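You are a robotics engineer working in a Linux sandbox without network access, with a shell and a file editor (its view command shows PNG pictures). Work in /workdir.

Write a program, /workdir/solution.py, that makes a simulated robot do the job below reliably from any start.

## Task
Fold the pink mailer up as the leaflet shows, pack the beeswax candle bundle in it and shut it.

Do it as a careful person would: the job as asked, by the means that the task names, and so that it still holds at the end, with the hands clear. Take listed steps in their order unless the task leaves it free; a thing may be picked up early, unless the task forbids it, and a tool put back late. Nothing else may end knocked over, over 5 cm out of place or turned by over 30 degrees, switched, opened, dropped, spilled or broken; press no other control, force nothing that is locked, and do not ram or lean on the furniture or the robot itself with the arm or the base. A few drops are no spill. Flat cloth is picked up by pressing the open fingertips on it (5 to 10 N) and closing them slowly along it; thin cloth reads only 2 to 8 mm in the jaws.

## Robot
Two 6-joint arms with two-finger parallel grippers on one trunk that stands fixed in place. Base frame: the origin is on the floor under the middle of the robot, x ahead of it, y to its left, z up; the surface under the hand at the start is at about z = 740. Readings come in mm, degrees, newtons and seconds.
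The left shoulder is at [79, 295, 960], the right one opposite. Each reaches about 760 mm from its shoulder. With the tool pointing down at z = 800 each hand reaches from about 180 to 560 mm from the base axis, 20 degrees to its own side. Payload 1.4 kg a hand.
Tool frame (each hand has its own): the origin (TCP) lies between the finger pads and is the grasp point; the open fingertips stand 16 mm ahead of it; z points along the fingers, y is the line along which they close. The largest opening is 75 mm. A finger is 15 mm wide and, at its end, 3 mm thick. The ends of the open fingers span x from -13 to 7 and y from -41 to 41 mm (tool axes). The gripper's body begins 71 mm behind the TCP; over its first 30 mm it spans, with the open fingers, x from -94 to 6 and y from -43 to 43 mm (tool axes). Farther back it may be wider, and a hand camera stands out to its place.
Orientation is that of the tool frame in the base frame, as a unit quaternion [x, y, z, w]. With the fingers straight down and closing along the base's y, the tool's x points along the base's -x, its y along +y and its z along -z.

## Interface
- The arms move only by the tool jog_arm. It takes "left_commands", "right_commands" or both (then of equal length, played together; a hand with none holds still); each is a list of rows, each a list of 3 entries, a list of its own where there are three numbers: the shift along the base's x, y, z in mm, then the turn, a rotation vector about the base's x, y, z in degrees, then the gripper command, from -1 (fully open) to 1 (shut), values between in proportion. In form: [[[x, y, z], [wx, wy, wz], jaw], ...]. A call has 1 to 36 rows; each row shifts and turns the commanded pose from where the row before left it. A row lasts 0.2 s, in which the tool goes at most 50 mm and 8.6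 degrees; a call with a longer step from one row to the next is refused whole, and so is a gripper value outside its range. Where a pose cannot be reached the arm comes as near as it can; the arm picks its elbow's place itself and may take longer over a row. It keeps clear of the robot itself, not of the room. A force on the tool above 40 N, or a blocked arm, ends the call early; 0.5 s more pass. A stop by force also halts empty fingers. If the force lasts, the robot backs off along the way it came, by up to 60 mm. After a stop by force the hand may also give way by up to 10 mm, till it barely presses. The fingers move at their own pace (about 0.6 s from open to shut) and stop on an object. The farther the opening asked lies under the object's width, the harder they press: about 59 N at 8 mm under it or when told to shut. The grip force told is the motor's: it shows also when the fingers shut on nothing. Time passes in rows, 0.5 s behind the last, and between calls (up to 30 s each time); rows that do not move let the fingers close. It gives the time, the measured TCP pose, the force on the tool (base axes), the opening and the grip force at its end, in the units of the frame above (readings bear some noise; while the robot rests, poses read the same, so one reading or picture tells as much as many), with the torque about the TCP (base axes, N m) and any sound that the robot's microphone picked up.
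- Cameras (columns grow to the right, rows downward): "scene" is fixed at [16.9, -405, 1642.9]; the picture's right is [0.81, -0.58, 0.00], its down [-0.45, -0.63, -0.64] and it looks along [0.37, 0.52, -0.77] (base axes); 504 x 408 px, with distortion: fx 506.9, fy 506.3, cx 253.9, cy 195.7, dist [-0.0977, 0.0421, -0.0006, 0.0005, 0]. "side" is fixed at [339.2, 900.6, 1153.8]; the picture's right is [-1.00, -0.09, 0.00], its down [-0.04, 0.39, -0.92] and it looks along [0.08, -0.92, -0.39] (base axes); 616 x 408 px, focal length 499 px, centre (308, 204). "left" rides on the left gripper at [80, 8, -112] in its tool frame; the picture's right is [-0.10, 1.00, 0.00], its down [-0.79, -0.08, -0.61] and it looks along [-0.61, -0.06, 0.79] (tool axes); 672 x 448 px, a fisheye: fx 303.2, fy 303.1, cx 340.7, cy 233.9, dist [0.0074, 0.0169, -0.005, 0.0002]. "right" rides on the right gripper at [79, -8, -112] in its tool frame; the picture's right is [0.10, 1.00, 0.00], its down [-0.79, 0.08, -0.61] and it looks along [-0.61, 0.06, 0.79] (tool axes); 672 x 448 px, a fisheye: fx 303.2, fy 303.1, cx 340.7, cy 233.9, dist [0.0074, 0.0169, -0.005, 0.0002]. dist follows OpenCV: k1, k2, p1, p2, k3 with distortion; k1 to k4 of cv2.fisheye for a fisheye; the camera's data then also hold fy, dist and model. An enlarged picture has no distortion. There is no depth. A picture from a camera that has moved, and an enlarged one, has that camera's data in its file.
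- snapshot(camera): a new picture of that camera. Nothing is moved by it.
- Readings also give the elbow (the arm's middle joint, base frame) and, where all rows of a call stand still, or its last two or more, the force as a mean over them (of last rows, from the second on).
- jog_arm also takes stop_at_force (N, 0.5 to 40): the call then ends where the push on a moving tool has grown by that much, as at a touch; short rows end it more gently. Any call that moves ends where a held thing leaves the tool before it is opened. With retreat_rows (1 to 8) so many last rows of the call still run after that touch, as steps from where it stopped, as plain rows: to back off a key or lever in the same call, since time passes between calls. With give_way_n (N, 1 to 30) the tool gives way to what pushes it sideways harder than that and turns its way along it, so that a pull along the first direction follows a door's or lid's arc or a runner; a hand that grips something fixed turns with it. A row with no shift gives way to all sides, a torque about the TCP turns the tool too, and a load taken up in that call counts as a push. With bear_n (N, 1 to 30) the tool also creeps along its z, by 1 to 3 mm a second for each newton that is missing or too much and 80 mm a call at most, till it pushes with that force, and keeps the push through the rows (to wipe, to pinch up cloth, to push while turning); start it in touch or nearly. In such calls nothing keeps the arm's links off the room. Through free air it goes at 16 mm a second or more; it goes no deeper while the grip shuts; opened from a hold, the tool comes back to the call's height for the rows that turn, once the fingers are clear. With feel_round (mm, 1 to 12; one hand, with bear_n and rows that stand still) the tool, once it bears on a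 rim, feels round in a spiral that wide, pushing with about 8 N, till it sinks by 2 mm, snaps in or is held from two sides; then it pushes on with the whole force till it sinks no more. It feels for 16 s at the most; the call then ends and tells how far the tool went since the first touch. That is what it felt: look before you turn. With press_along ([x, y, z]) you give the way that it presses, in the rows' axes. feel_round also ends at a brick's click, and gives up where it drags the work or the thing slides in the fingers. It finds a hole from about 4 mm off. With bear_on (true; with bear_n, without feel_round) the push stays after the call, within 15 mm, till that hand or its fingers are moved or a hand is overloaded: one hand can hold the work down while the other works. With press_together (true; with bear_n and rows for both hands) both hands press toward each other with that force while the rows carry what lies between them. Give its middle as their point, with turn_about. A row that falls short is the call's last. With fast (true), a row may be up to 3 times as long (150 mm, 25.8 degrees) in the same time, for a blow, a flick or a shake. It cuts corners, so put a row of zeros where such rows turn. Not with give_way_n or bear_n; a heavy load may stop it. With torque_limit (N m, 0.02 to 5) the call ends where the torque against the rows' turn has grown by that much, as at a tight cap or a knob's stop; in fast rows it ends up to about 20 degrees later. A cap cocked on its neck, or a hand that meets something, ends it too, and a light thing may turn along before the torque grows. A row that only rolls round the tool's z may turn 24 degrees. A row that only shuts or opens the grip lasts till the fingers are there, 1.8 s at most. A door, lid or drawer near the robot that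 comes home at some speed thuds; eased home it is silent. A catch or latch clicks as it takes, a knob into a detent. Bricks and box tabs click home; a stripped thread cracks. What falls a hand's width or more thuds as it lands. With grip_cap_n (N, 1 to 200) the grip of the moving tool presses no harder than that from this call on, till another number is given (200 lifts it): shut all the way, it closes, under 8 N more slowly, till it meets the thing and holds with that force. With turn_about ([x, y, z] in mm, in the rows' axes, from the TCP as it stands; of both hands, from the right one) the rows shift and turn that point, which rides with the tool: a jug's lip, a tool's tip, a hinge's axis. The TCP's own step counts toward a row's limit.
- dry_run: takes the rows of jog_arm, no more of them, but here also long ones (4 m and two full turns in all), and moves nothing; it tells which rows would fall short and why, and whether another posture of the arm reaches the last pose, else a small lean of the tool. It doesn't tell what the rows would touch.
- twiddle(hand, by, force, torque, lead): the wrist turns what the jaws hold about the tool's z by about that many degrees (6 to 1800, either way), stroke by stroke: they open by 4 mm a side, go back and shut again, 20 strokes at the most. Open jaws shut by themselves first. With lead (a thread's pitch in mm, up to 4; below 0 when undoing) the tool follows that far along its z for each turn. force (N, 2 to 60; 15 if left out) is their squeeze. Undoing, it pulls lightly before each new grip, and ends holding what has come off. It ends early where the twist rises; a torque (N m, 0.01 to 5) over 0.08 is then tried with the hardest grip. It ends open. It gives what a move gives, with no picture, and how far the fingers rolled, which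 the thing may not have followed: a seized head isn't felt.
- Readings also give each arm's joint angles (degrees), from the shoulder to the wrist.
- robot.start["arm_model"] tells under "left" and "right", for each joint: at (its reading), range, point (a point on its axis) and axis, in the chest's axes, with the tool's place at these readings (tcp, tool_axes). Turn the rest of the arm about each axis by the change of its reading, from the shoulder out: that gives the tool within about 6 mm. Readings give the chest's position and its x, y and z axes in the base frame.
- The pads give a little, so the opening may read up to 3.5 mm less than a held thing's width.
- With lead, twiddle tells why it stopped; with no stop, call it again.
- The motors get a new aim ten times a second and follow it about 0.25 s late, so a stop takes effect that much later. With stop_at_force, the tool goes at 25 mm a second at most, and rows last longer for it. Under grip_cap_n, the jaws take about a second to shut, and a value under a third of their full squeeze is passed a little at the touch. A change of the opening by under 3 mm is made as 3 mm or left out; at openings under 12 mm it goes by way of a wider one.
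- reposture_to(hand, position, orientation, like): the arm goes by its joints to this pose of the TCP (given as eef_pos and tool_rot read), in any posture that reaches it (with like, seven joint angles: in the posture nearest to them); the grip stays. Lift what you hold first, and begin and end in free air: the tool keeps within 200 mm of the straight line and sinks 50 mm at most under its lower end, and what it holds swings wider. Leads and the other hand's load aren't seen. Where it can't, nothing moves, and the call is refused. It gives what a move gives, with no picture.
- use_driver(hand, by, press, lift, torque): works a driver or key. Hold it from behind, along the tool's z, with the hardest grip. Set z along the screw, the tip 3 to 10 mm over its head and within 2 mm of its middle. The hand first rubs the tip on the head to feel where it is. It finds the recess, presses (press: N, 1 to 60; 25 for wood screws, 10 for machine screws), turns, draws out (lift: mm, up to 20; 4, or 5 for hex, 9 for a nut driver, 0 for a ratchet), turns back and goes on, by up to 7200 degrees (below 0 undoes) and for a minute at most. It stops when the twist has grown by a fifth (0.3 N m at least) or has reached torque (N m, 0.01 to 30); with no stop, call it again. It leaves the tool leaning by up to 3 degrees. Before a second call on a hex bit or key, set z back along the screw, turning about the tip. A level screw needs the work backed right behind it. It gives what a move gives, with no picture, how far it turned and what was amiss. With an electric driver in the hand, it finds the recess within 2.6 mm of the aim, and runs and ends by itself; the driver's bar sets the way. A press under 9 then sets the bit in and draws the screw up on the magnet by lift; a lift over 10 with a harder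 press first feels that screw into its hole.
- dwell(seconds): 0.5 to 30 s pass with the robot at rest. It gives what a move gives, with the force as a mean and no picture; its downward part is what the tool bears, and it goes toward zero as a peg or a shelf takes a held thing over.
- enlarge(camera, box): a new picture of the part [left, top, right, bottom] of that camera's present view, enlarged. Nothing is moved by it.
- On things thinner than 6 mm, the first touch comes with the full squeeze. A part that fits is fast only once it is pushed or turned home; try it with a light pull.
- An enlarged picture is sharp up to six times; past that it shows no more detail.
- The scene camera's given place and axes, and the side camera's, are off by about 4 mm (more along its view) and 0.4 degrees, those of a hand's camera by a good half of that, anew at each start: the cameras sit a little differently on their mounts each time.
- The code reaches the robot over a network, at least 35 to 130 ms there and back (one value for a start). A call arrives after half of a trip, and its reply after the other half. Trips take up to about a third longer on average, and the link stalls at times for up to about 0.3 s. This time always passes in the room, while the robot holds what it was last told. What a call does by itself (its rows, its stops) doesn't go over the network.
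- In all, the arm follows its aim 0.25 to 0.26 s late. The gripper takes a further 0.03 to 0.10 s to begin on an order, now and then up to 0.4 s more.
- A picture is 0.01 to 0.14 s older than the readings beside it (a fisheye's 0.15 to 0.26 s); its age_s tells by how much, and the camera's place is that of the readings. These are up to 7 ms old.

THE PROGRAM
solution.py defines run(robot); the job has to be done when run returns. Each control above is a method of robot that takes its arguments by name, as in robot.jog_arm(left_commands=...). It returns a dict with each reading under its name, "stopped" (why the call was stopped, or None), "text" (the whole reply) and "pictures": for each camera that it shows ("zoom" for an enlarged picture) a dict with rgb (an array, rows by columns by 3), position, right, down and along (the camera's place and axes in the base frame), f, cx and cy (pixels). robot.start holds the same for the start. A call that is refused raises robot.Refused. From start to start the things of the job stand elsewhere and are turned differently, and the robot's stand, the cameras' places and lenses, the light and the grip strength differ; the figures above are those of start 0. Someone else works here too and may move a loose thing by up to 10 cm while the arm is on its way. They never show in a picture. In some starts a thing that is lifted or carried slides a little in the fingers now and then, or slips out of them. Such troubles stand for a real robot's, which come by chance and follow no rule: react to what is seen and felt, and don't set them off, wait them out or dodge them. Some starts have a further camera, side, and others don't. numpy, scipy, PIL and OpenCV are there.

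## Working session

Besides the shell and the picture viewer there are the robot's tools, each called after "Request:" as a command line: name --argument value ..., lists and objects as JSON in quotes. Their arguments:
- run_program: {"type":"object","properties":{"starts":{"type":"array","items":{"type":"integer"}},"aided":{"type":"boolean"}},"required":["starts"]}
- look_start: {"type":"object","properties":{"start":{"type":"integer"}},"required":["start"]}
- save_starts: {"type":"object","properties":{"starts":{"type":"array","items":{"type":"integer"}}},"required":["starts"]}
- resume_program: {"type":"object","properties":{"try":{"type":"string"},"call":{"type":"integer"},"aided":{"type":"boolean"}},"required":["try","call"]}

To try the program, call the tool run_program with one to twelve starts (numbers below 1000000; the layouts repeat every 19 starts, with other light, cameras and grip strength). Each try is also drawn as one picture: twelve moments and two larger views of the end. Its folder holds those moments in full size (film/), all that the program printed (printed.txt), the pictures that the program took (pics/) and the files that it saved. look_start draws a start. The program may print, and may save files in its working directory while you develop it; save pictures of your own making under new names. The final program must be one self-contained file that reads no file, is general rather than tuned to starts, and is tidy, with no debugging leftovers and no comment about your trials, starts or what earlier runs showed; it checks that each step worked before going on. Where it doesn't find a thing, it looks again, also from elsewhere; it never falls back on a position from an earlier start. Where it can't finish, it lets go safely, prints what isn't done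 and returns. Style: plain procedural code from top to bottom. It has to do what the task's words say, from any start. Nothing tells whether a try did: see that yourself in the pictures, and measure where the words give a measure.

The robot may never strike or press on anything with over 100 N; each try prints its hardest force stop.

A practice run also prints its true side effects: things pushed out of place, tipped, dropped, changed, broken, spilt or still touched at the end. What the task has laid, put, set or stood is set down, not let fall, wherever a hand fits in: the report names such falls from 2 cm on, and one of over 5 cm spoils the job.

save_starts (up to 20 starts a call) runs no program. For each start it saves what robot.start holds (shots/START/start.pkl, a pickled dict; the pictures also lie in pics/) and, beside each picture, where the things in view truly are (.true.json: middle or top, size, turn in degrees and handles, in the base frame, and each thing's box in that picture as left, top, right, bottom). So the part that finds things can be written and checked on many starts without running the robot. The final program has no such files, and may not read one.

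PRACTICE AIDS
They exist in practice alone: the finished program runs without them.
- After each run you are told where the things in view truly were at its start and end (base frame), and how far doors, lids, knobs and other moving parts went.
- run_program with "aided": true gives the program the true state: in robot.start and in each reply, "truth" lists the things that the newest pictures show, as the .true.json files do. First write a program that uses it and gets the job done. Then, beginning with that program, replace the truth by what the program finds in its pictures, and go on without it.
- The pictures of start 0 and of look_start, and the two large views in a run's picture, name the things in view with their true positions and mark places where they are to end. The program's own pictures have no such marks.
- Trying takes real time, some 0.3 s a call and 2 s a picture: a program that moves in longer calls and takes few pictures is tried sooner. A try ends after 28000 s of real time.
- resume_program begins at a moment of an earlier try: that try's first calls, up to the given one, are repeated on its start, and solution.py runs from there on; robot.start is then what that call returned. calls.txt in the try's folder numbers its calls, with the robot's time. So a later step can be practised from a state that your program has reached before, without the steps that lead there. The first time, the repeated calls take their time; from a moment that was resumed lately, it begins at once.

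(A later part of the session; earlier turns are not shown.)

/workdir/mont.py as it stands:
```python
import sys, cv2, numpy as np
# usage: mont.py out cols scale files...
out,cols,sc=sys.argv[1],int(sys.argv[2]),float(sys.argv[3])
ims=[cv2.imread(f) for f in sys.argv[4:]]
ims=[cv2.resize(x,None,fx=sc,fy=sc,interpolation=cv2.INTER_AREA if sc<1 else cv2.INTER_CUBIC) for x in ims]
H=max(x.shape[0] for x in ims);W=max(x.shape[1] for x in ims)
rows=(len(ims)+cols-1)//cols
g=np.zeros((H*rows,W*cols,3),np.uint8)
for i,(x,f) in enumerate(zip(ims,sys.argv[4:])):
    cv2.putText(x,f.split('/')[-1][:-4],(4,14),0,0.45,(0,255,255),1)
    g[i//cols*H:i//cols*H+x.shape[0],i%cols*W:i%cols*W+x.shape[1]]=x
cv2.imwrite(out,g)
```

```bash
cd /workdir; cat src/c_vision.py src/d_steps.py
```

```text
import numpy as np, cv2
from scipy.optimize import least_squares
HALF=[(0,-94.7),(5.5,-96),(9.5,-100),(11,-105.4),(93.6,-105.4),(93.6,-103.6),(118.3,-101.6),(143.2,-87.3),(143.2,-61.4),(139.3,-57.4),(139.3,-55.9),(148.3,-55.9),(148.3,-51.7),(203.7,-48.7),(203.7,-41),(206.7,-37),(206.7,-20),(203.7,-17),(203.7,17),(206.7,20),(206.7,37),(203.7,41),(203.7,48.7),(148.3,51.7),(148.3,55.9),(139.3,55.9),(139.3,57.4),(143.2,61.4),(143.2,87.3),(118.3,101.6),(93.6,103.6),(93.6,105.6),(85.7,105.6),(85.7,108.7),(91.5,109.7),(97.5,113),(105.5,119.5),(113.5,129.6),(120.5,141),(127.2,153),(127.2,189.7),(85.7,204.3),(85.7,211.3),(80.4,211.3),(80.4,234),(78.6,242.5),(74,249.7),(66.8,254.3),(58.4,256)]
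OUT=np.array(HALF+[(-u,v) for u,v in HALF[::-1][:-1]])
def samples(poly,step=5):
    P=[];N=[]
    for a,b in zip(poly,np.roll(poly,-1,0)):
        L=np.linalg.norm(b-a)
        if L<6: continue
        n=max(1,int((L-4)/step));d=(b-a)/L
        for t in (np.arange(n)+.5)/n: P.append(a+d*(2+t*(L-4)));N.append((d[1],-d[0]))
    return np.array(P),np.array(N)
def project(pic,X,pos=None,Rc=None):
    if pos is None: pos=np.array(pic['position']);Rc=np.array([pic['right'],pic['down'],pic['along']]).T
    d=(X-pos)@Rc
    k=pic.get('dist');f=np.array([pic['f'],pic.get('fy',pic['f'])])
    if pic.get('model')=='fisheye':
        r=np.hypot(d[:,0],d[:,1])+1e-9;t=np.arctan2(r,d[:,2]);t2=t*t
        xy=d[:,:2]*(t*(1+t2*(k[0]+t2*(k[1]+t2*(k[2]+t2*k[3]))))/r)[:,None]
    else:
        xy=d[:,:2]/np.maximum(d[:,2:],1)
        if k is not None:
            x,y=xy.T;r2=np.minimum(x*x+y*y,1);g=1+r2*(k[0]+r2*(k[1]+r2*k[4]))
            xy=np.c_[x*g+2*k[2]*x*y+k[3]*(r2+2*x*x),y*g+k[2]*(r2+2*y*y)+2*k[3]*x*y]
    return xy*f+[pic['cx'],pic['cy']]
def pinkness(rgb):
    f=cv2.GaussianBlur(rgb.astype('f4'),(0,0),.7)
    return (f[...,0]-f[...,1])/(f[...,0]+f[...,1]+20), f[...,0]
def samp(im,xy): return cv2.remap(im,xy[...,0].astype('f4'),xy[...,1].astype('f4'),cv2.INTER_LINEAR,borderValue=0)
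def edges(pk,red,xy,n,reach):
    t=np.arange(-reach-4,reach+4.01,.5)
    L=xy[:,None]+t[None,:,None]*n[:,None]
    a=samp(pk,L);r=samp(red,L)
    ok=(a[:,:-16]>.07)&(a[:,16:]<-.05)
    g=(r[:,7:-9]-r[:,9:-7])*ok
    gs=g/(1+(t[8:-8]/reach)**2)
    i=gs.argmax(1);k=np.arange(len(i));good=(g[k,i]>4)&(i>0)&(i<g.shape[1]-1)
    i=np.clip(i,1,g.shape[1]-2);gg=(r[:,7:-9]-r[:,9:-7])
    y0,y1,y2=gg[k,i-1],gg[k,i],gg[k,i+1]
    return t[8:-8][i]+.5*np.clip(.5*(y0-y2)/np.minimum(y0-2*y1+y2,-1e-3),-1,1),good
def fit_cam(pic,c,yaw,off=0):
    P,N=samples(OUT);R=yawed(yaw);X=np.c_[P,np.zeros(len(P))]@R.T+c;Xn=X+np.c_[N,np.zeros(len(P))]@R.T
    T=np.c_[-N[:,1],N[:,0],np.zeros(len(P))]@R.T
    pk,red=pinkness(pic['rgb'])
    p0=np.array(pic['position']);R0=Rotation.from_matrix(np.array([pic['right'],pic['down'],pic['along']]).T).as_matrix()
    x=np.zeros(6)
    cam=lambda x:(p0+x[:3],Rotation.from_rotvec(np.radians(x[3:])).as_matrix()@R0)
    for reach in(40,40,25,15,8,4,3,2):
        xy=project(pic,X,*cam(x));t=project(pic,X+T,*cam(x))-xy;n=np.c_[t[:,1],-t[:,0]];n/=np.linalg.norm(n,axis=1)[:,None]
        n*=np.sign(((project(pic,Xn,*cam(x))-xy)*n).sum(1))[:,None]
        d,g=edges(pk,red,xy,n,reach)
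        if g.sum()<30: return None
        tg=xy[g]+d[g,None]*n[g]
        f=lambda x:np.r_[((project(pic,X[g],*cam(x))+off-tg)*n[g]).sum(1),x[:3]/10*reach/4,x[3:]/5]
        sol=least_squares(f,x,loss='cauchy',f_scale=reach/6);x=sol.x
    return cam(x),x,g.sum(),np.median(abs(f(x))),X[g],tg,n[g]

def observe(h):
    if MOCK(): return
    pic=S['robot'].snapshot(camera=h)['pictures'][h];f=fit_cam(pic,from_box((0,0,2.6)),BOX['yaw'])
    if f: ARM[h]['sightings'].append((read_joints(S['reading'],h),read_pose(S['reading'],h),pic['position'],f[1]))
def calibrate(h):
    if MOCK(): return
    a=ARM[h];Ms=[];Y=[];Wt=np.array([1,1,1,4,4,4.])
    for q,(p,R),pc,x in a['sightings']:
        G=forward(a['chain'],q)[2];G[:3]+=np.cross(G[3:].T,pc-p).T;G[:3]*=np.pi/180
        m=np.zeros((6,6));m[:3,:3]=R;m[3:,3:]=R
        Ms.append(np.hstack([G,m,np.eye(6)[:,:3]])*Wt[:,None]);Y.append(x*Wt)
    Mx=np.vstack(Ms);y=np.hstack(Y);pr=np.r_[1,.6,.5,.5,.7,.7,[.6]*3,[6]*3,.25,.6,.6]
    x=np.linalg.solve(Mx.T@Mx+np.diag(pr**2),Mx.T@y)
    a['offset']=np.radians(x[:6]);a['mount']=x[6:12];a['shift']=x[12:]
    print('cal',h,len(Y),x,'res',(y-Mx@x).std().round(2))
# ---------------------------------------------------------------- small deeds

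def hold(hand, side, point, roll, lean, press=20):
    """Presses the shut fingers on the card, so that the other hand can work on it."""
    u, v = point
    back = np.array(lean) * 1.2
    move({hand: [at(side, (u + back[0], v + back[1], 110), roll, lean), at(side, (u, v, 25), roll, lean)]})
    move({hand: [at(side, (u, v, 7), roll, lean)]}, step=7, free=True)
    move({hand: [at(side, (u, v, 2), roll, lean, push=(0, 0, -press))]}, step=3)


def stroke(hand, path, press):
    """The poses that take pressed fingers along a path on the table, flat side first, or None out of reach."""
    ways = np.gradient(path, axis=0)
    ways /= np.linalg.norm(ways, axis=1)[:, None]
    rear = np.degrees(np.arctan2(*-ways.mean(0)[1::-1]))
    for heading in rear + np.array([0, 30, -30, 60, -60, 90, -90, 120, -120]):
        goals = [standing(hand, point, heading, press * (0.55 * way - UP)) for point, way in zip(path, ways)]
        above = [pose(goal["tip"] + 60 * UP, goal["tool"]) for goal in (goals[0], goals[-1])]
        if within_reach(hand, above + goals):
            return goals
    return None


def slide(hand, goals):
    """Sets the fingers down at the first of these poses, takes them through the others and lifts them."""
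    tip, tool, push = goals[0]["tip"], goals[0]["tool"], goals[0]["push"]
    move({hand: [pose(tip + 60 * UP, tool, 0), pose(tip + 25 * UP, tool)]})
    move({hand: [pose(tip + 6 * UP, tool)]}, step=7, free=True)
    move({hand: [pose(tip, tool, push=push * [0, 0, 1, 0, 0, 0])]}, step=3)
    print('z', end=' ')
    for k in range(1, len(goals), 2):
        print((measured(hand)[0][2] - TABLE).round(1), end=' ')
        move({hand: goals[k:k + 2]}, step=10)
    print((measured(hand)[0][2] - TABLE).round(1), err(hand))
    move({hand: [raised(hand, 1), raised(hand, 60)]})


def drag_blank(shift):
    """Draws the flat blank over the table, pressing on its middle line."""
    spots = from_box([(0, v, 2) for v in (0, 30, 80, 130, 170)])
    for part in (1, 0.6, 0.3):
        for spot in spots[np.argsort(abs(spots[:, 0] + shift[0] / 2 - 350))]:
            hand = "left" if spot[1] + part * shift[1] / 2 > 0 else "right"
            goals = stroke(hand, np.linspace(spot, spot + part * shift, 5), 12)
            if goals:
                slide(hand, goals)
                return hand
    raise Trouble("the blank lies out of reach")


def let_go(hand):
    """Takes the push off, draws the fingers back along their length and parks the hand."""
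    now = aimed(hand)
    clear = pose(now["tip"] + 15 * UP, now["tool"])
    drawn = pose(clear["tip"] + 50 * UP - 60 * now["tool"][:, 2], now["tool"])
    move({hand: [raised(hand, 1), clear, drawn, parked(hand)]})


def pinch_pose(flap, tilt, gap, z, press=0, share=1.0, inset=4):
    out = flap["out"]
    return at(1, (*(flap["crease"] - inset * out), z), flap["roll"], -tilt * out, gap, -out, (0, 0, -press), share)


def pinch_up(hand, flap, rise):
    """Raises a flat flap: one finger stands on the card behind the crease, the other takes the edge up."""
    length = flap["length"]
    wide, gap = length + 15, length + 0.5
    move({hand: [pinch_pose(flap, 0, wide, 60, inset=8), pinch_pose(flap, -2.5, wide, 25, inset=8)]})
    move({hand: [pinch_pose(flap, -2.5, wide, 7, inset=8)]}, step=7, free=True)
    move({hand: [pinch_pose(flap, -2.5, wide, 3, inset=8), pinch_pose(flap, -2.5, wide, 1, PRESS, 0.6, 8)]}, step=3)
    move({hand: [dict(pinch_pose(flap, -2.5, length + 8, 1, PRESS, 0.6, 8), gap=length + 4.5)]})
    move({hand: [dict(pinch_pose(flap, -2.5, length + 4, 1, PRESS, 0.6), gap=gap)]})
    print(flap["name"], opening(hand)-length, end=' ')
    for tilt in np.arange(14, rise + 1, 6):
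        move({hand: [dict(pinch_pose(flap, tilt, length + 3, 1, PRESS), gap=gap)]}, swivel=3.1, rest=0)
        print(f"{tilt}:w{opening(hand)-flap['length']:.1f},g{S['reading'][hand+'_finger_force']:.0f},a{S.get('true',{}).get(flap['name'],0):.0f}", end=' ')
    print()
    move({hand: [pinch_pose(flap, tilt, wide, 1, 8), pinch_pose(flap, tilt - 5, wide + 8, 1, 3)]}, rest=2)
    move({hand: [pinch_pose(flap, tilt - 5, wide + 8, 4), pinch_pose(flap, tilt / 2, wide + 8, 60)]})


def sweep(side, crease, out, radius, angles, roll, lean, force):
    """Poses of the shut fingertips on an arc round a crease that lies on the table."""
    crease, out = np.array([*crease, CARD / 2]), np.array([*out, 0.0])
    return [at(side, crease + radius * (cos(a) * out + sin(a) * UP), roll, lean,
               push=force * (cos(a) * UP - sin(a) * out)) for a in angles]




def over_bundle(centre, heading, lean, height, gap=None):
    """The right hand's pose across a bundle whose one end points along the heading."""
    return pose((*centre, TABLE + height), yawed(heading) @ turned([0, lean, 0]) @ DOWN, gap)


def take_bundle(centre, yaw):
    """Grips the bundle across its middle and lifts it; gives the hand's lean along it."""
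    outward = np.degrees(np.arctan2(centre[1] + 300, centre[0] - 60))
    heading = outward / 2 + wrap(2 * (yaw - outward / 2)) / 2
    lean = np.clip((340 - centre[0]) / 3, 0, 30) * cos(heading)
    lean -= np.clip((np.hypot(centre[0] - 60, centre[1] + 300) - 430) / 3, 0, 30) * cos(heading - outward)
    move({"right": [over_bundle(centre, heading, lean, 100, 75), over_bundle(centre, heading, lean, 55)]}, free=True)
    move({"right": [over_bundle(centre, heading, lean, 6)]}, step=12)
    move({"right": [over_bundle(centre, heading, lean, 6, 0)]}, rest=6, grip_cap_n=15)
    print('bundle grip', opening("right"))
    move({"right": [over_bundle(centre, heading, lean, 110)]}, step=20)
    return lean


def put_bundle(centre, heading, lean, floor=0):
    move({"right": [over_bundle(centre, heading, lean, 110), over_bundle(centre, heading, lean, floor + 25)]}, step=20)
    move({"right": [over_bundle(centre, heading, lean, floor + 5)]}, step=7)
    move({"right": [over_bundle(centre, heading, lean, floor + 5, 66)]}, rest=3, grip_cap_n=200)
    move({"right": [over_bundle(centre, heading, lean, 90)]}, step=20)


def flap_at(name, along, roll):
    """The place on a flap of the flat blank where a hand works, and the hand's roll there."""
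    panel = PANELS[name]
    out = cross(UP, panel["axis"])[:2]
    crease = panel["crease"][:2] + along * abs(panel["axis"][:2])
    return dict(name=name, crease=crease, out=out, length=((panel["outline"] - crease) @ out).max(), roll=roll)


def on_flap(flap, radius, angle, gap=None):
    """Fingers in line with a flap that stands at that angle, their tips at that distance from its crease."""
    point = (*(flap["crease"] + radius * cos(angle) * flap["out"]), CARD + radius * sin(angle))
    return at(1, point, flap["roll"], (90 - angle) * flap["out"], gap)


def stand_up(hand, flap, angle):
    """Shuts upright fingers on a flap raised by that angle and rises with it; gives the tips' distance from the crease."""
    length = flap["length"]
    depth = min(length * sin(angle) - 3.5, 24)

    def grip(angle, gap, spare, z=0):
        point = flap["crease"] + (length * cos(angle) + spare - gap / 2) * flap["out"]
        return at(1, (*point, CARD / 2 + length * sin(angle) - depth + z), flap["roll"], gap=gap)

    move({hand: [grip(angle, 66, 12, 60), grip(angle, 66, 12, 25)]})
    move({hand: [grip(angle, 66, 12)]}, step=6, free=True)
    widest = depth * cos(angle) / sin(angle) + 4
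    way = [grip(angle, gap, (gap - widest) / 5) for gap in np.linspace(66, widest, 5)[1:]]
    for gap in np.arange(widest - 4, 13, -4):
        way.append(dict(grip(np.degrees(np.arctan2(depth, gap - 3)), gap, 0, 1), gap=gap - 3))
    move({hand: way + [on_flap(flap, length - depth, 90, 0)]}, step=5, rest=3)
    return length - depth


def carry_poses(grip, goal):
    """The poses that take a grip on the mailer along as the mailer goes to a new place (x, y, yaw)."""
    turn = wrap(goal[2] - BOX["yaw"])
    end = np.array([*goal[:2], TABLE]) + yawed(turn) @ (grip["tip"] - BOX["centre"])
    return [pose(grip["tip"] + part * (end - grip["tip"]), yawed(part * turn) @ grip["tool"]) for part in np.linspace(0, 1, 7)]


def choose_handle(station):
    """A hand and a place on a flap that serve to raise that flap and to carry the blank by it."""
    if BOX["yaw"] > -72:
        flaps = [flap_at("front", along, 0) for along in (25, -25, 50, -50, 72)]
    else:
        flaps = [flap_at("right wing", 167, 90), flap_at("right back ear", 76, 90)]
    for rise in (50, 44, 38):
        for flap in flaps:
            goals = [pinch_pose(flap, 0, 66, 60, inset=8), pinch_pose(flap, -2.5, 66, 1, PRESS, 0.6, 8),
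                     pinch_pose(flap, rise, 50, 1, PRESS), pinch_pose(flap, rise / 2, 75, 60),
                     pinch_pose(flap, 0, 75, 65), *carry_poses(on_flap(flap, 30, 90), station)]
            for hand in ARM:
                if within_reach(hand, goals):
                    return hand, flap, rise
    return None


def carry(hand, goal):
    """Slides the mailer to a new place (x, y, yaw) by the flap in the hand, and lets go."""
    move({hand: carry_poses(raised(hand, 2), goal)}, step=15, swivel=5)
    show('carried');print(err(hand))
    move({hand: [raised(hand, -2, 50)]}, rest=2)
    move({hand: [raised(hand, 65)]}, step=15)
    set_box(*goal)


def over_fold(hand, flap, radius, angle):
    """Bends the flap in the hand on to that angle, so that it stays nearly upright, and lets go."""
    move({hand: [on_flap(flap, radius, a) for a in np.linspace(90, angle, 9)]}, swivel=4, rest=2)
    show('overfolded');print(err(hand))
    move({hand: [on_flap(flap, radius, a) for a in np.linspace(angle, 105, 7)]}, swivel=5, rest=0)
    move({hand: [on_flap(flap, radius, 100, 50)]}, rest=2)
    move({hand: [raised(hand, 65)]}, step=15)
```

```bash
cd /workdir; cat dev/harness.py dev/s1.py; cat dev/mock.py
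```

```text
# ======== dev harness
import pickle,base64
np.set_printoptions(precision=1,suppress=True,linewidth=200)
TRUE={'front wall':'front','back wall':'back','lid':'lid','tuck flap':'tuck'}
for _s in('left','right'):
    for _a,_b in(('front ear','front ear'),('back ear','back ear'),('lid wing','wing'),('outer wall','outer'),('wall top','top'),('inner wall','inner')): TRUE[_s+' '+_a]=_s+' '+_b
def MOCK(): return getattr(S['robot'],'mock',0) is True
def note_truth(r):
    T=S.setdefault('true',{})
    for t in r.get('truth') or []:
        n=t['name']
        if n=='pink mailer': T['box']=(*t['centre'],t['yaw'],t.get('tilt'))
        elif n=='beeswax candle bundle': T['bundle']=(*t['centre'],t['yaw'])
        elif 'now' in t: T[TRUE[n[12:]]]=t['now'];S.setdefault('seen',{})[TRUE[n[12:]]]=r.get('clock',S['reading']['clock']+.01)
class Counted:
    def __init__(s,r,n): s.r=r;s.n=n
    def __getattr__(s,k):
        f=getattr(s.r,k)
        if not callable(f) or k=='Refused': return f
        def g(**a):
            s.n+=1;r=f(**a);note_truth(r)
            if k=='jog_arm':
                ex=[l for l in r['text'].split('\n') if l and not any(l.startswith(k) for k in('clock','left_','right_','chest','left joints allow','right joints allow','stops so far'))]
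                if ex: print('  !!',r['clock'],ex)
            return r
        return g
def show(tag='',shot=None,only=None):
    if MOCK(): return
    if shot: S['robot'].snapshot(camera=shot)
    T=S.get('true',{});now=max(S.get('seen',{0:0}).values())
    o=' '.join(f"{''.join(w[0] for w in k.split())+('' if ' ' in k else k[1])}={v:.0f}{'' if S['seen'][k]==now else '?'}" for k,v in T.items() if k in PANELS and abs(v)>1.5 and (not only or any(x in k for x in only)))
    if 'box' in T and 'axes' in BOX: o+=f" | box {to_box(np.array(T['box'][:3]))} {wrap(T['box'][3]-BOX['yaw']):.0f}"+(f" tilt {T['box'][4]}" if T['box'][4] else '')
    print(f"[{S['reading']['clock']:.0f}] {tag}: {o}")
def err(h):
    if MOCK(): return ''
    m=measured(h);a=aimed(h)
    return f"e{(m[0]-a['tip'])@BOX['axes']} r{np.linalg.norm(turn_of(m[1]@a['tool'].T)):.0f} F{np.round(np.array(S['reading'][h+'_ft_force'])@BOX['axes'])} w{opening(h):.0f} g{S['reading'][h+'_finger_force']:.0f}"
def true_box(shot=None,guess=None):
    if MOCK(): return guess is not None and set_box(*guess)
    if shot: S['robot'].snapshot(camera=shot)
    b=S['true']['box'];set_box(b[0],b[1],b[3]);print('box',b)
def expect(ignore=(),**k):
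    S['ignore']=ignore
    for a,b in k.items(): BOX['folds'][a.replace('_',' ')]=b
def photo(name,point=None,size=70,cam='side'):
    if MOCK(): return
    c=S['robot'].start['pictures'].get(cam) if cam in S.get('cams',{}) and 0 else S['cams'][cam]
    x,y=project(c,from_box(point if point is not None else (0,0,60))[None])[0];Hh,Ww=c['shape']
    x=min(max(x,size),Ww-size);y=min(max(y,size),Hh-size)
    im=S['robot'].enlarge(camera=cam,box=[int(x-size),int(y-size),int(x+size),int(y+size)])['pictures']['zoom']['rgb']
    cv2.imwrite(f'ph_{name}.png',(255*(im[...,::-1]/255.)**.7).astype('u1'))
def stages(robot,*steps):
    ck=pickle.loads(base64.b64decode(RESUME)) if RESUME else None
    robot=Counted(robot,ck[0] if ck else 0);names=[f.__name__ for f in steps]
    if ck:
        ARM.update(ck[2]);BOX.update(ck[3]);S.update(ck[4]);S['robot']=robot
        if MOCK(): robot.r.P={h:ARM[h]['command'] for h in ARM};robot.r.r=dict(S['reading'],truth=[])
        steps=steps[names.index(ck[1])+1:]
    else:
        S.update(robot=robot,reading=robot.start);note_truth(robot.start);start_arms();BOX['folds']={k:0. for k in PANELS}
        S['cams']={k:dict({a:b for a,b in v.items() if a!='rgb'},shape=v['rgb'].shape[:2]) for k,v in robot.start['pictures'].items()}
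    for f in steps:
        S['stage']=f.__name__;f()
        if not MOCK():
            st={k:({a:b for a,b in v.items() if a!='pictures'} if k=='reading' else v) for k,v in S.items() if k!='robot'}
            pickle.dump((robot.n,f.__name__,ARM,BOX,st),open(f'ck_{f.__name__}.pkl','wb'));print(f'== {f.__name__} call {robot.n}')

EDGE={14:303,13:250,16:250}
def layout():
    L=[(445,175),(233,217),(309,56),(312,102),(276,292),(352,92),(323,268),(303,-69),(385,165),(312,97),(328,188),(322,77),(264,147),(398,123),(479,18),(269,149),(386,48),(321,130),(388,251)]
    return int(np.argmin(np.linalg.norm(np.array(L)-S['true']['box'][:2],axis=1)))

def angle(name,guess,shot=None):
    if MOCK(): return guess
    if shot: S['robot'].snapshot(camera=shot)
    print(name,S['true'][name]);return S['true'][name]
def first():
    b=S['true']['box'];set_box(b[0],b[1],b[3]);S['layout']=layout()
    S['side']=1 if BOX['yaw']>-90 else -1;S['lid']='left' if S['side']>0 else 'right'
    S['A']=np.array([max(300,EDGE.get(S['layout'],0)+80),60*S['side'],TABLE])
    move({h:[parked(h)] for h in ARM})
def bundle():
    b=S['true']['bundle'];lean=take_bundle(np.array(b[:2]),b[3]);put_bundle((S['A'][0]+100,-470),65,lean);move({'right':[parked('right')]})
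def cal_left():
    h='left' if BOX['centre'][1]>-20 else 'right';ARM[h]['sightings']=[]
    for d,roll,lean in[((-10,30,130),0,(-10,0)),((0,60,100),-70,(0,25)),((-20,0,110),-30,(-15,-10)),((0,80,140),30,(-10,20))]:
        m=np.array([1,sign(h),1]);p=BOX['centre']+np.array(d)*m;p[0]=max(p[0],330);p[0]=min(p[0],400)
        move({h:[pose(p,turned(cross(UP,np.array([*lean,0])*m))@yawed(sign(h)*(roll-25))@DOWN,75)]},rest=2,free=True);observe(h)
    calibrate(h);move({h:[parked(h)]})
def cal_other():
    h=other('left' if len(ARM['left']['sightings']) else 'right')
    for d,roll,lean in[((20,80,130),0,(-10,0)),((20,110,100),-60,(0,25)),((30,60,110),-30,(-15,-10)),((30,130,140),30,(-10,20))]:
        m=np.array([1,sign(h),1]);p=BOX['centre']+np.array(d)*m;p[0]=min(p[0],390)
        move({h:[pose(p,turned(cross(UP,np.array([*lean,0])*m))@yawed(sign(h)*(roll-35))@DOWN,75)]},rest=2,free=True);observe(h)
    calibrate(h);move({h:[parked(h)]})
def handle():
    A=(max(300,EDGE.get(S['layout'],0)+80),60,0)
    for k in range(4):
        c=choose_handle(A)
        if c: break
        d=np.array([300,80,TABLE])-from_box((0,-54,0)) if BOX['yaw']>-72 else np.array([375,60,TABLE])-from_box((85,167,0))
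        d*=min(1,75/np.linalg.norm(d));h=drag_blank(d);true_box(h,(*(BOX['centre']+d*.9)[:2],BOX['yaw']));move({h:[parked(h)]})
    h,flap,rise=c;expect((flap['name'],));S['c']=c;S['A']=A
    pinch_up(h,flap,rise);true_box(h)
def carrying():
    h,flap,rise=S['c'];a=angle(flap['name'],22)
    stand_up(h,flap,a);show('stood');print(err(h))
    carry(h,S['A']);true_box(h);angle(flap['name'],47);BOX['folds'][flap['name']]=47;move({h:[parked(h)]})
def cal_other():
    h=other('left' if len(ARM['left']['sightings']) else 'right')
    for d,roll,lean in[((20,80,130),0,(-10,0)),((20,110,100),-60,(0,25)),((30,60,110),-30,(-15,-10)),((30,130,140),30,(-10,20))]:
        m=np.array([1,sign(h),1]);p=BOX['centre']+np.array(d)*m;p[0]=min(p[0],390)
        move({h:[pose(p,turned(cross(UP,np.array([*lean,0])*m))@yawed(sign(h)*(roll-35))@DOWN,75)]},rest=2,free=True);observe(h)
    calibrate(h);move({h:[parked(h)]})
def tuck():
    expect(('tuck',));pinch_up('left',flap_at('tuck',0,0),44);true_box('left');expect(tuck=angle('tuck',20))
def front():
    expect(('front',));h='left';flap=flap_at('front',25,0)
    if S['c'][1]['name']!='front': pinch_up(h,flap,50);true_box(h)
    r=stand_up(h,flap,angle('front',25));show('stood');print(err(h))
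    over_fold(h,flap,r,155);true_box(h);expect(front=angle('front',88))
def run(robot): stages(robot,first,cal_left,bundle,handle,carrying,cal_other,tuck,front)
import sys,pickle,json,io,contextlib,numpy as np,cv2
sys.path.insert(0,'/workdir')
from scipy.spatial.transform import Rotation as Rot
import solution as so
def grid(*ax): return np.array(np.meshgrid(*ax)).reshape(3,-1).T
def finger_pts():
    P=[]
    for h in list(np.arange(0,30,2.5))+list(np.arange(30,81,4.)):
        x0=-np.interp(h,[0,36,50,58,63,80],[7,37,58,78,94,94]);t=np.interp(h,[0,60,62,80],[2.5,18,22,22])
        for x in np.linspace(x0,6,int((6-x0)/4)+2): P+= [(x,0,-h),(x,t,-h)]
    return np.array(P)
FP=finger_pts()
BODY=np.vstack([grid(np.linspace(-94,6,21),np.linspace(-43,43,18),[-82,-100]),
  np.array([(-44+29*np.cos(a),29*np.sin(a),-h) for a in np.linspace(0,6.28,24) for h in range(100,216,6)]),
  grid(np.arange(-15,80,4.),[-5,5],[-140,-150]),grid(np.linspace(70,104,8),np.linspace(-22,22,9),np.linspace(-118,-155,8))])
def ball(r,n=60):
    k=np.arange(n)+.5;z=1-2*k/n;a=k*2.39996;return r*np.c_[np.sqrt(1-z*z)*np.cos(a),np.sqrt(1-z*z)*np.sin(a),z]
def cloud(h,q,gap):
    a=so.ARM[h];tcp,R,Jm,P=so.forward(a['chain'],q+a['offset']);tip=tcp+a['shift']+R@so.TIP
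    f=FP+[0,gap/2,0];F=np.vstack([f,f*[1,-1,1]])@R.T+tip
    w=tip+R@[-44,0,-187];d=P[4]-w;d/=np.linalg.norm(d)
    rest=[BODY@R.T+tip]+[w+d*k+ball(35,150) for k in(50,70)]+[P[3]+ball(38)]+[P[3]+(P[2]-P[3])*k+ball(40) for k in(.2,.4,.6,.8,1)]
    return F,np.vstack(rest)
from scipy.spatial import cKDTree
MASK={}
for n,p in so.PANELS.items():
    m=np.ones((700,700),'u1');cv2.fillPoly(m,[((p['outline']+350)*16).astype('i4')],0,shift=4);MASK[n]=cv2.distanceTransform(m,cv2.DIST_L2,5)
def panel_dist(X,folds,ignore=()):
    L=so.to_box(X);out={}
    for n,(R,t) in so.panel_places(folds).items():
        if any(i==n or n.endswith(' '+i) for i in ignore): continue
        l=(L-t)@R;ij=np.clip(np.round(l[:,:2]+350).astype(int),0,699);d=np.hypot(MASK[n][ij[:,1],ij[:,0]],np.maximum(abs(l[:,2]-1.3)-1.3,0));k=d.argmin();out[n]=(d[k],L[k])
    return out
REC={}
def record():
    st=so.S.get('stage');r=REC.setdefault(st,{});C={h:cloud(h,so.ARM[h]['q'],so.ARM[h]['gap']) for h in so.ARM};A={h:np.vstack(C[h]) for h in C}
    def put(k,d,info=''):
        if d<r.get(k,(99,))[0]: r[k]=(d,info)
    put('hands',cKDTree(A['left'][::3]).query(A['right'][::3],distance_upper_bound=60)[0].min(),f"{so.aimed('left')['tip'].round()}{so.aimed('right')['tip'].round()}")
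    for h in C:
        X=np.vstack(cloud(h,so.ARM[h]['q']+so.lead_of(so.ARM[h]),so.ARM[h]['gap']));X=X[X[:,0]<230];X=X[abs(X[:,1])<460]
        tp=so.to_box(so.aimed(h)['tip']).round() if 'axes' in so.BOX else ''
        if len(X): put(h[0]+' beam',np.hypot(np.maximum(X[:,0]-150,0),np.maximum(abs(X[:,2]-875)-45,0)).min(),tp)
        put(h[0]+' table',np.vstack([C[h][1],C[h][0][np.tile(FP[:,2]<-25,2)]])[:,2].min()-740,tp)
        lo,hi=so.ARM[h]['chain']['range'].T;m=np.degrees(np.minimum(so.ARM[h]['q']-lo,hi-so.ARM[h]['q']));put(h[0]+' joint',m.min(),f'J{m.argmin()+1}{tp}')
        if 'axes' in so.BOX:
            X=np.vstack([C[h][1],C[h][0][np.tile(FP[:,2]<-12,2)]])
            for n,(d,p) in panel_dist(X,so.BOX['folds'],so.S.get('ignore',())).items():
                if p[2]>14: put(h[0]+' '+n,d,f'tip{tp}@{p.round()}')
class Mock:
    mock=True
    class Refused(Exception): pass
    def __init__(s,st):
        s.start=pickle.load(open(f'/workdir/shots/{st%19}/start.pkl','rb'));s.start['truth']=json.load(open(f'/workdir/shots/{st%19}/pics/000_scene.true.json'))['things']
        s.P={h:so.read_pose(s.start,h) for h in('left','right')};s.r=dict(s.start,text='',truth=[],stopped=None)
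    def jog_arm(s,**k):
        r=dict(s.r);n=0
        for h in s.P:
            n=max(n,len(k.get(h+'_commands',[])));a=so.ARM[h];r[h+'_gripper_width']=a['gap']
            if h+'_commands' in k and so.inverse(a['chain'],*a['command']) is None: print('command out of reach',file=sys.stderr)
            r[h+'_joint angles']=np.insert(np.degrees(a['q']),2,0);p,R=so.forward(a['chain'],a['q'])[:2];r[h+'_eef_pos']=p;r[h+'_tool_rot']=Rot.from_matrix(R).as_quat()
        r['clock']+=.6+.2*n;s.r=r;return r
    def snapshot(s,**k): return s.r
    def enlarge(s,**k): return s.r
    def dwell(s,**k): return s.r
_move=so.move
def move(ways,step=30,swivel=7,rest=1,free=False,**k):
    steps={h:so.in_steps(h,g,min(step,20),min(swivel,6)) for h,g in ways.items()};keep={h:(so.ARM[h]['q'],so.ARM[h]['gap'],so.ARM[h]['push']) for h in ways}
    for i in range(max(map(len,steps.values()))):
        for h,g in steps.items():
            g=g[min(i,len(g)-1)];q=so.joints_for(h,g,-99)
            if q is None or so.joints_for(h,g) is None: print('UNREACH',so.S.get('stage'),h,so.to_box(g['tip']) if 'axes' in so.BOX else g['tip'],None if q is None else np.degrees(q).round(),file=sys.stderr);raise SystemExit
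            so.ARM[h].update(q=q,gap=g['gap'],push=g['push'])
        record()
    for h in ways: so.ARM[h].update(q=keep[h][0],gap=keep[h][1],push=keep[h][2])
    _move(ways,step,swivel,rest,False,**k)
so.move=move
if __name__=='__main__':
    m=Mock(int(sys.argv[1]));b=io.StringIO()
    try:
        with contextlib.redirect_stdout(b): so.run(m)
        print('mock ok',round(m.r['clock']))
    except SystemExit: pass
    except Exception as e:
        import traceback;print(b.getvalue()[-300:]);print(''.join(traceback.format_tb(e.__traceback__)[-3:]),repr(e))
    lim=lambda k:25 if k=='hands' else 28 if 'beam' in k else 7
    for st,r in REC.items():
        o='; '.join(f'{k} {d:.0f} {i}' for k,(d,i) in r.items() if d<lim(k))
        if o: print(st+':',o.replace('. ',' ').replace('  ',' ').replace('.]',']'))
```

Request:
resume_program --try "042_start6" --call 19 --aided true

```text
start 6: the program crashed; ended at 140 s after 63 calls; force stops 0; side effects: none; picture: runs/049_start6/film.png
truly, at the start (base frame, mm): pink mailer middle [323.0, 268.0, 741.0], turned -90.0 degrees; beeswax candle bundle middle [485.0, -208.0, 757.0], turned -54.0 degrees; pink mailer inside top [327.0, 268.0, 743.0], turned -90.0 degrees; pink mailer front wall middle [244.0, 267.0, 741.0], turned to 0.0 degrees (shut 90.0, open 0.0); pink mailer left front ear middle [244.0, 383.0, 741.0], turned to -0.0 degrees (shut 90.0, open 0.0); pink mailer left outer wall middle [322.0, 389.0, 741.0], turned to -0.0 degrees (shut 90.0, open 0.0); pink mailer back wall middle [403.0, 268.0, 741.0], turned to -0.0 degrees (shut 90.0, open 0.0); pink mailer right front ear middle [246.0, 151.0, 741.0], turned to -0.0 degrees (shut 90.0, open 0.0); pink mailer left wall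 top middle [322.0, 418.0, 741.0], turned to 0.0 degrees (shut 90.0, open 0.0); pink mailer right outer wall middle [324.0, 146.0, 741.0], turned to -0.0 degrees (shut 90.0, open 0.0); pink mailer left back ear middle [400.0, 384.0, 741.0], turned to 0.0 degrees (shut 90.0, open 0.0); pink mailer left inner wall middle [322.0, 446.0, 741.0], turned to 0.0 degrees (shut 90.0, open 0.0); pink mailer right wall top middle [324.0, 117.0, 741.0], turned to 0.0 degrees (shut 90.0, open 0.0); pink mailer right back ear middle [402.0, 152.0, 741.0], turned to 0.0 degrees (shut 90.0, open 0.0); pink mailer right inner wall middle [324.0, 89.0, 741.0], turned to 0.0 degrees (shut 90.0, open 0.0); pink mailer lid middle [481.0, 269.0, 741.0], turned to -0.0 degrees (shut 90.0, open 0.0)
truly, at the end (base frame, mm): pink mailer middle [291.0, 57.0, 742.0], turned 0.0 degrees; beeswax candle bundle middle [398.0, -467.0, 757.0], turned 63.0 degrees; pink mailer inside top [291.0, 61.0, 743.0], turned 0.0 degrees; pink mailer front wall middle [292.0, -23.0, 742.0], turned to 0.1 degrees (shut 90.0, open 0.0); pink mailer right front ear middle [408.0, -21.0, 742.0], turned to 0.0 degrees (shut 90.0, open 0.0); pink mailer right outer wall middle [413.0, 57.0, 742.0], turned to 0.2 degrees (shut 90.0, open 0.0); pink mailer left front ear middle [176.0, -22.0, 742.0], turned to 0.4 degrees (shut 90.0, open 0.0); pink mailer right wall top middle [442.0, 57.0, 742.0], turned to 0.0 degrees (shut 90.0, open 0.0); pink mailer back wall middle [291.0, 136.0, 742.0], turned to -0.0 degrees (shut 90.0, open 0.0); pink mailer left outer wall middle [170.0, 56.0, 741.0], turned to -0.7 degrees (shut 90.0, open 0.0); pink mailer right inner wall middle [470.0, 57.0, 742.0], turned to 0.0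 degrees (shut 90.0, open 0.0); pink mailer right back ear middle [407.0, 135.0, 742.0], turned to 0.5 degrees (shut 90.0, open 0.0); pink mailer left wall top middle [141.0, 56.0, 741.0], turned to -0.0 degrees (shut 90.0, open 0.0); pink mailer left back ear middle [175.0, 134.0, 742.0], turned to 0.4 degrees (shut 90.0, open 0.0); pink mailer left inner wall middle [113.0, 56.0, 740.0], turned to -0.0 degrees (shut 90.0, open 0.0); pink mailer lid middle [291.0, 214.0, 742.0], turned to -0.0 degrees (shut 90.0, open 0.0)
truly, parts that move: pink mailer front wall turns from 90 (shut) to 0 (open) degrees: 0 at the start, 0 to 1 on the way, 0.1 at the end; pink mailer left front ear turns from 90 (shut) to 0 (open) degrees: -0 at the start, -0 to 0.4 on the way, 0.4 at the end; pink mailer left outer wall turns from 90 (shut) to 0 (open) degrees: -0 at the start, -0.8 to -0 on the way, -0.7 at the end; pink mailer back wall turns from 90 (shut) to 0 (open) degrees: -0 at the start, -0.2 to -0 on the way, -0 at the end; pink mailer right front ear turns from 90 (shut) to 0 (open) degrees: -0 at the start, -0 to -0 on the way, 0 at the end; pink mailer left wall top turns from 90 (shut) to 0 (open) degrees: 0 at the start, 0 to 0 on the way, -0 at the end; pink mailer right outer wall turns from 90 (shut) to 0 (open) degrees: -0 at the start, -0 to 0.2 on the way, 0.2 at the end; pink mailer left back ear turns from 90 (shut) to 0 (open) degrees: 0 at the start, 0 to 0.4 on the way, 0.4 at the end
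right wing 1.999999999999993 14:w1.3,g5,a19 20:w1.1,g4,a25 26:w0.6,g1,a32 32:w0.4,g0,a39 38:w-0.1,g0,a46 44:w-0.4,g0,a51 50:w-0.8,g0,a21 
box (323.0, 266.0, 742.0, -89.0, 0)
== handle call 34
right wing 20.7
[69] stood: rw=85 | box [-6.1 -5.9  4. ] 0
e[-3.8 -0.8  3.8] r2 F[ 2.  8. -1.] w2 g60
[74] carried: rw=87 | box [207.4 -33.6   1. ] 88
e[-1.5 -3.4  0.9] r2 F[ 1.  3. -1.] w2 g60
box (291.0, 56.0, 742.0, 0.0, 0)
right wing 48.9
== carrying call 42
cal right 4 [ 0.3  0.1  0.4 -2.5  2.2  3.  -0.9 -0.2  1.1 -0.   0.1  0.  -8.6 -0.5  0.7] res 0.83
== cal_other call 51
tuck 2.8999999999999915 14:w2.2,g11,a20 20:w1.7,g9,a27 26:w1.2,g6,a34 32:w0.7,g3,a40 38:w0.3,g0,a46 44:w-0.7,g0,a19 
box (291.0, 58.0, 742.0, 0.0, 0)
tuck 18.7
== tuck call 65
front 1.3999999999999915 14:w-0.0,g0,a0 20:w-0.0,g0,a0 26:w-0.3,g0,a0 32:w-0.5,g0,a0 38:w-0.5,g0,a0 44:w-0.8,g0,a0 50:w-1.0,g0,a0 
box (291.0, 57.0, 742.0, 0.0, 0)
front 0.1
Traceback (most recent call last):
  File "solution.py", line 745, in run
    def run(robot): stages(robot,first,cal_left,bundle,handle,carrying,cal_other,tuck,front)
                    ~~~~~~^^^^^^^^^^^^^^^^^^^^^^^^^^^^^^^^^^^^^^^^^^^^^^^^^^^^^^^^^^^^^^^^^^
  File "solution.py", line 685, in stages
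    S['stage']=f.__name__;f()
                          ~^^
  File "solution.py", line 743, in front
    r=stand_up(h,flap,angle('front',25));show('stood');print(err(h))
  File "solution.py", line 579, in stand_up
    move({hand: way + [on_flap(flap, length - depth, 90, 0)]}, step=5, rest=3)
    ~~~~^^^^^^^^^^^^^^^^^^^^^^^^^^^^^^^^^^^^^^^^^^^^^^^^^^^^^^^^^^^^^^^^^^^^^^
  File "solution.py", line 284, in move
    raise Trouble(f"the {hand} hand cannot reach {goal['tip'].round()}")
<run_path>.Trouble: the left hand cannot reach [ 316. -147.  745.]
```

```bash
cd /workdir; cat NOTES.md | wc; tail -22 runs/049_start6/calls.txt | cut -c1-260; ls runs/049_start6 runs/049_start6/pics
```

```text
     45    1376    8059
61 110.3 s jog_arm
62 111.3 s jog_arm
63 113.3 s jog_arm
64 115.0 s jog_arm
65 115.1 s snapshot
66 118.5 s jog_arm
67 120.0 s jog_arm
68 122.2 s jog_arm
69 123.3 s jog_arm
70 124.3 s jog_arm
71 126.1 s jog_arm
72 127.2 s jog_arm
73 128.2 s jog_arm
74 129.4 s jog_arm
75 130.4 s jog_arm
76 131.5 s jog_arm
77 132.5 s jog_arm
78 134.5 s jog_arm
79 136.2 s jog_arm
80 136.2 s snapshot
81 138.3 s jog_arm
82 140.1 s jog_arm
runs/049_start6:
calls.txt
ck_cal_other.pkl
ck_carrying.pkl
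ck_handle.pkl
ck_tuck.pkl
film
film.png
pics
printed.txt
solution.py

runs/049_start6/pics:
045_left.json
045_left.png
054_left.json
054_left.png
058_right.json
058_right.png
061_right.json
061_right.png
063_right.json
063_right.png
066_right.json
066_right.png
084_left.json
084_left.png
102_left.json
102_left.png
```

View /workdir/runs/049_start6/film.png

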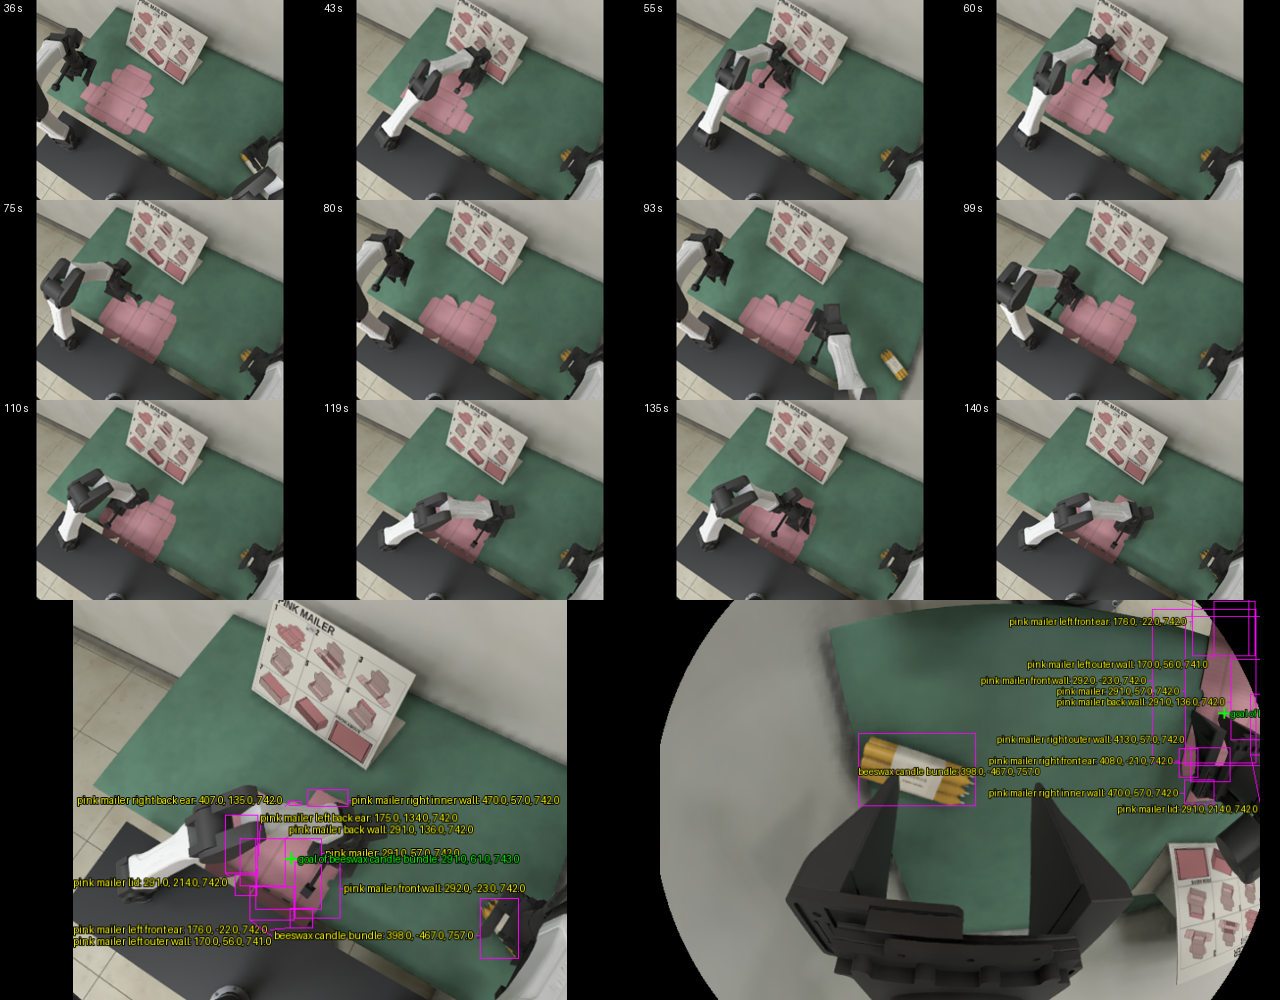

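```bash
cd /workdir; python3 mont.py m.png 2 1 runs/049_start6/pics/054_left.png runs/049_start6/pics/102_left.png runs/049_start6/pics/084_left.png runs/049_start6/pics/063_right.png; cat runs/049_start6/pics/102_left.json | head -c 900
```

```text
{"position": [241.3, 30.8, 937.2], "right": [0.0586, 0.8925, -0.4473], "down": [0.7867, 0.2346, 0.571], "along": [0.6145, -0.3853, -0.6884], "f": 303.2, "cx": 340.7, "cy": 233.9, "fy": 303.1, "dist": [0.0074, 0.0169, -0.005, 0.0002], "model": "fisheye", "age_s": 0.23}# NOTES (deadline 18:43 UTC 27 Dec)
```

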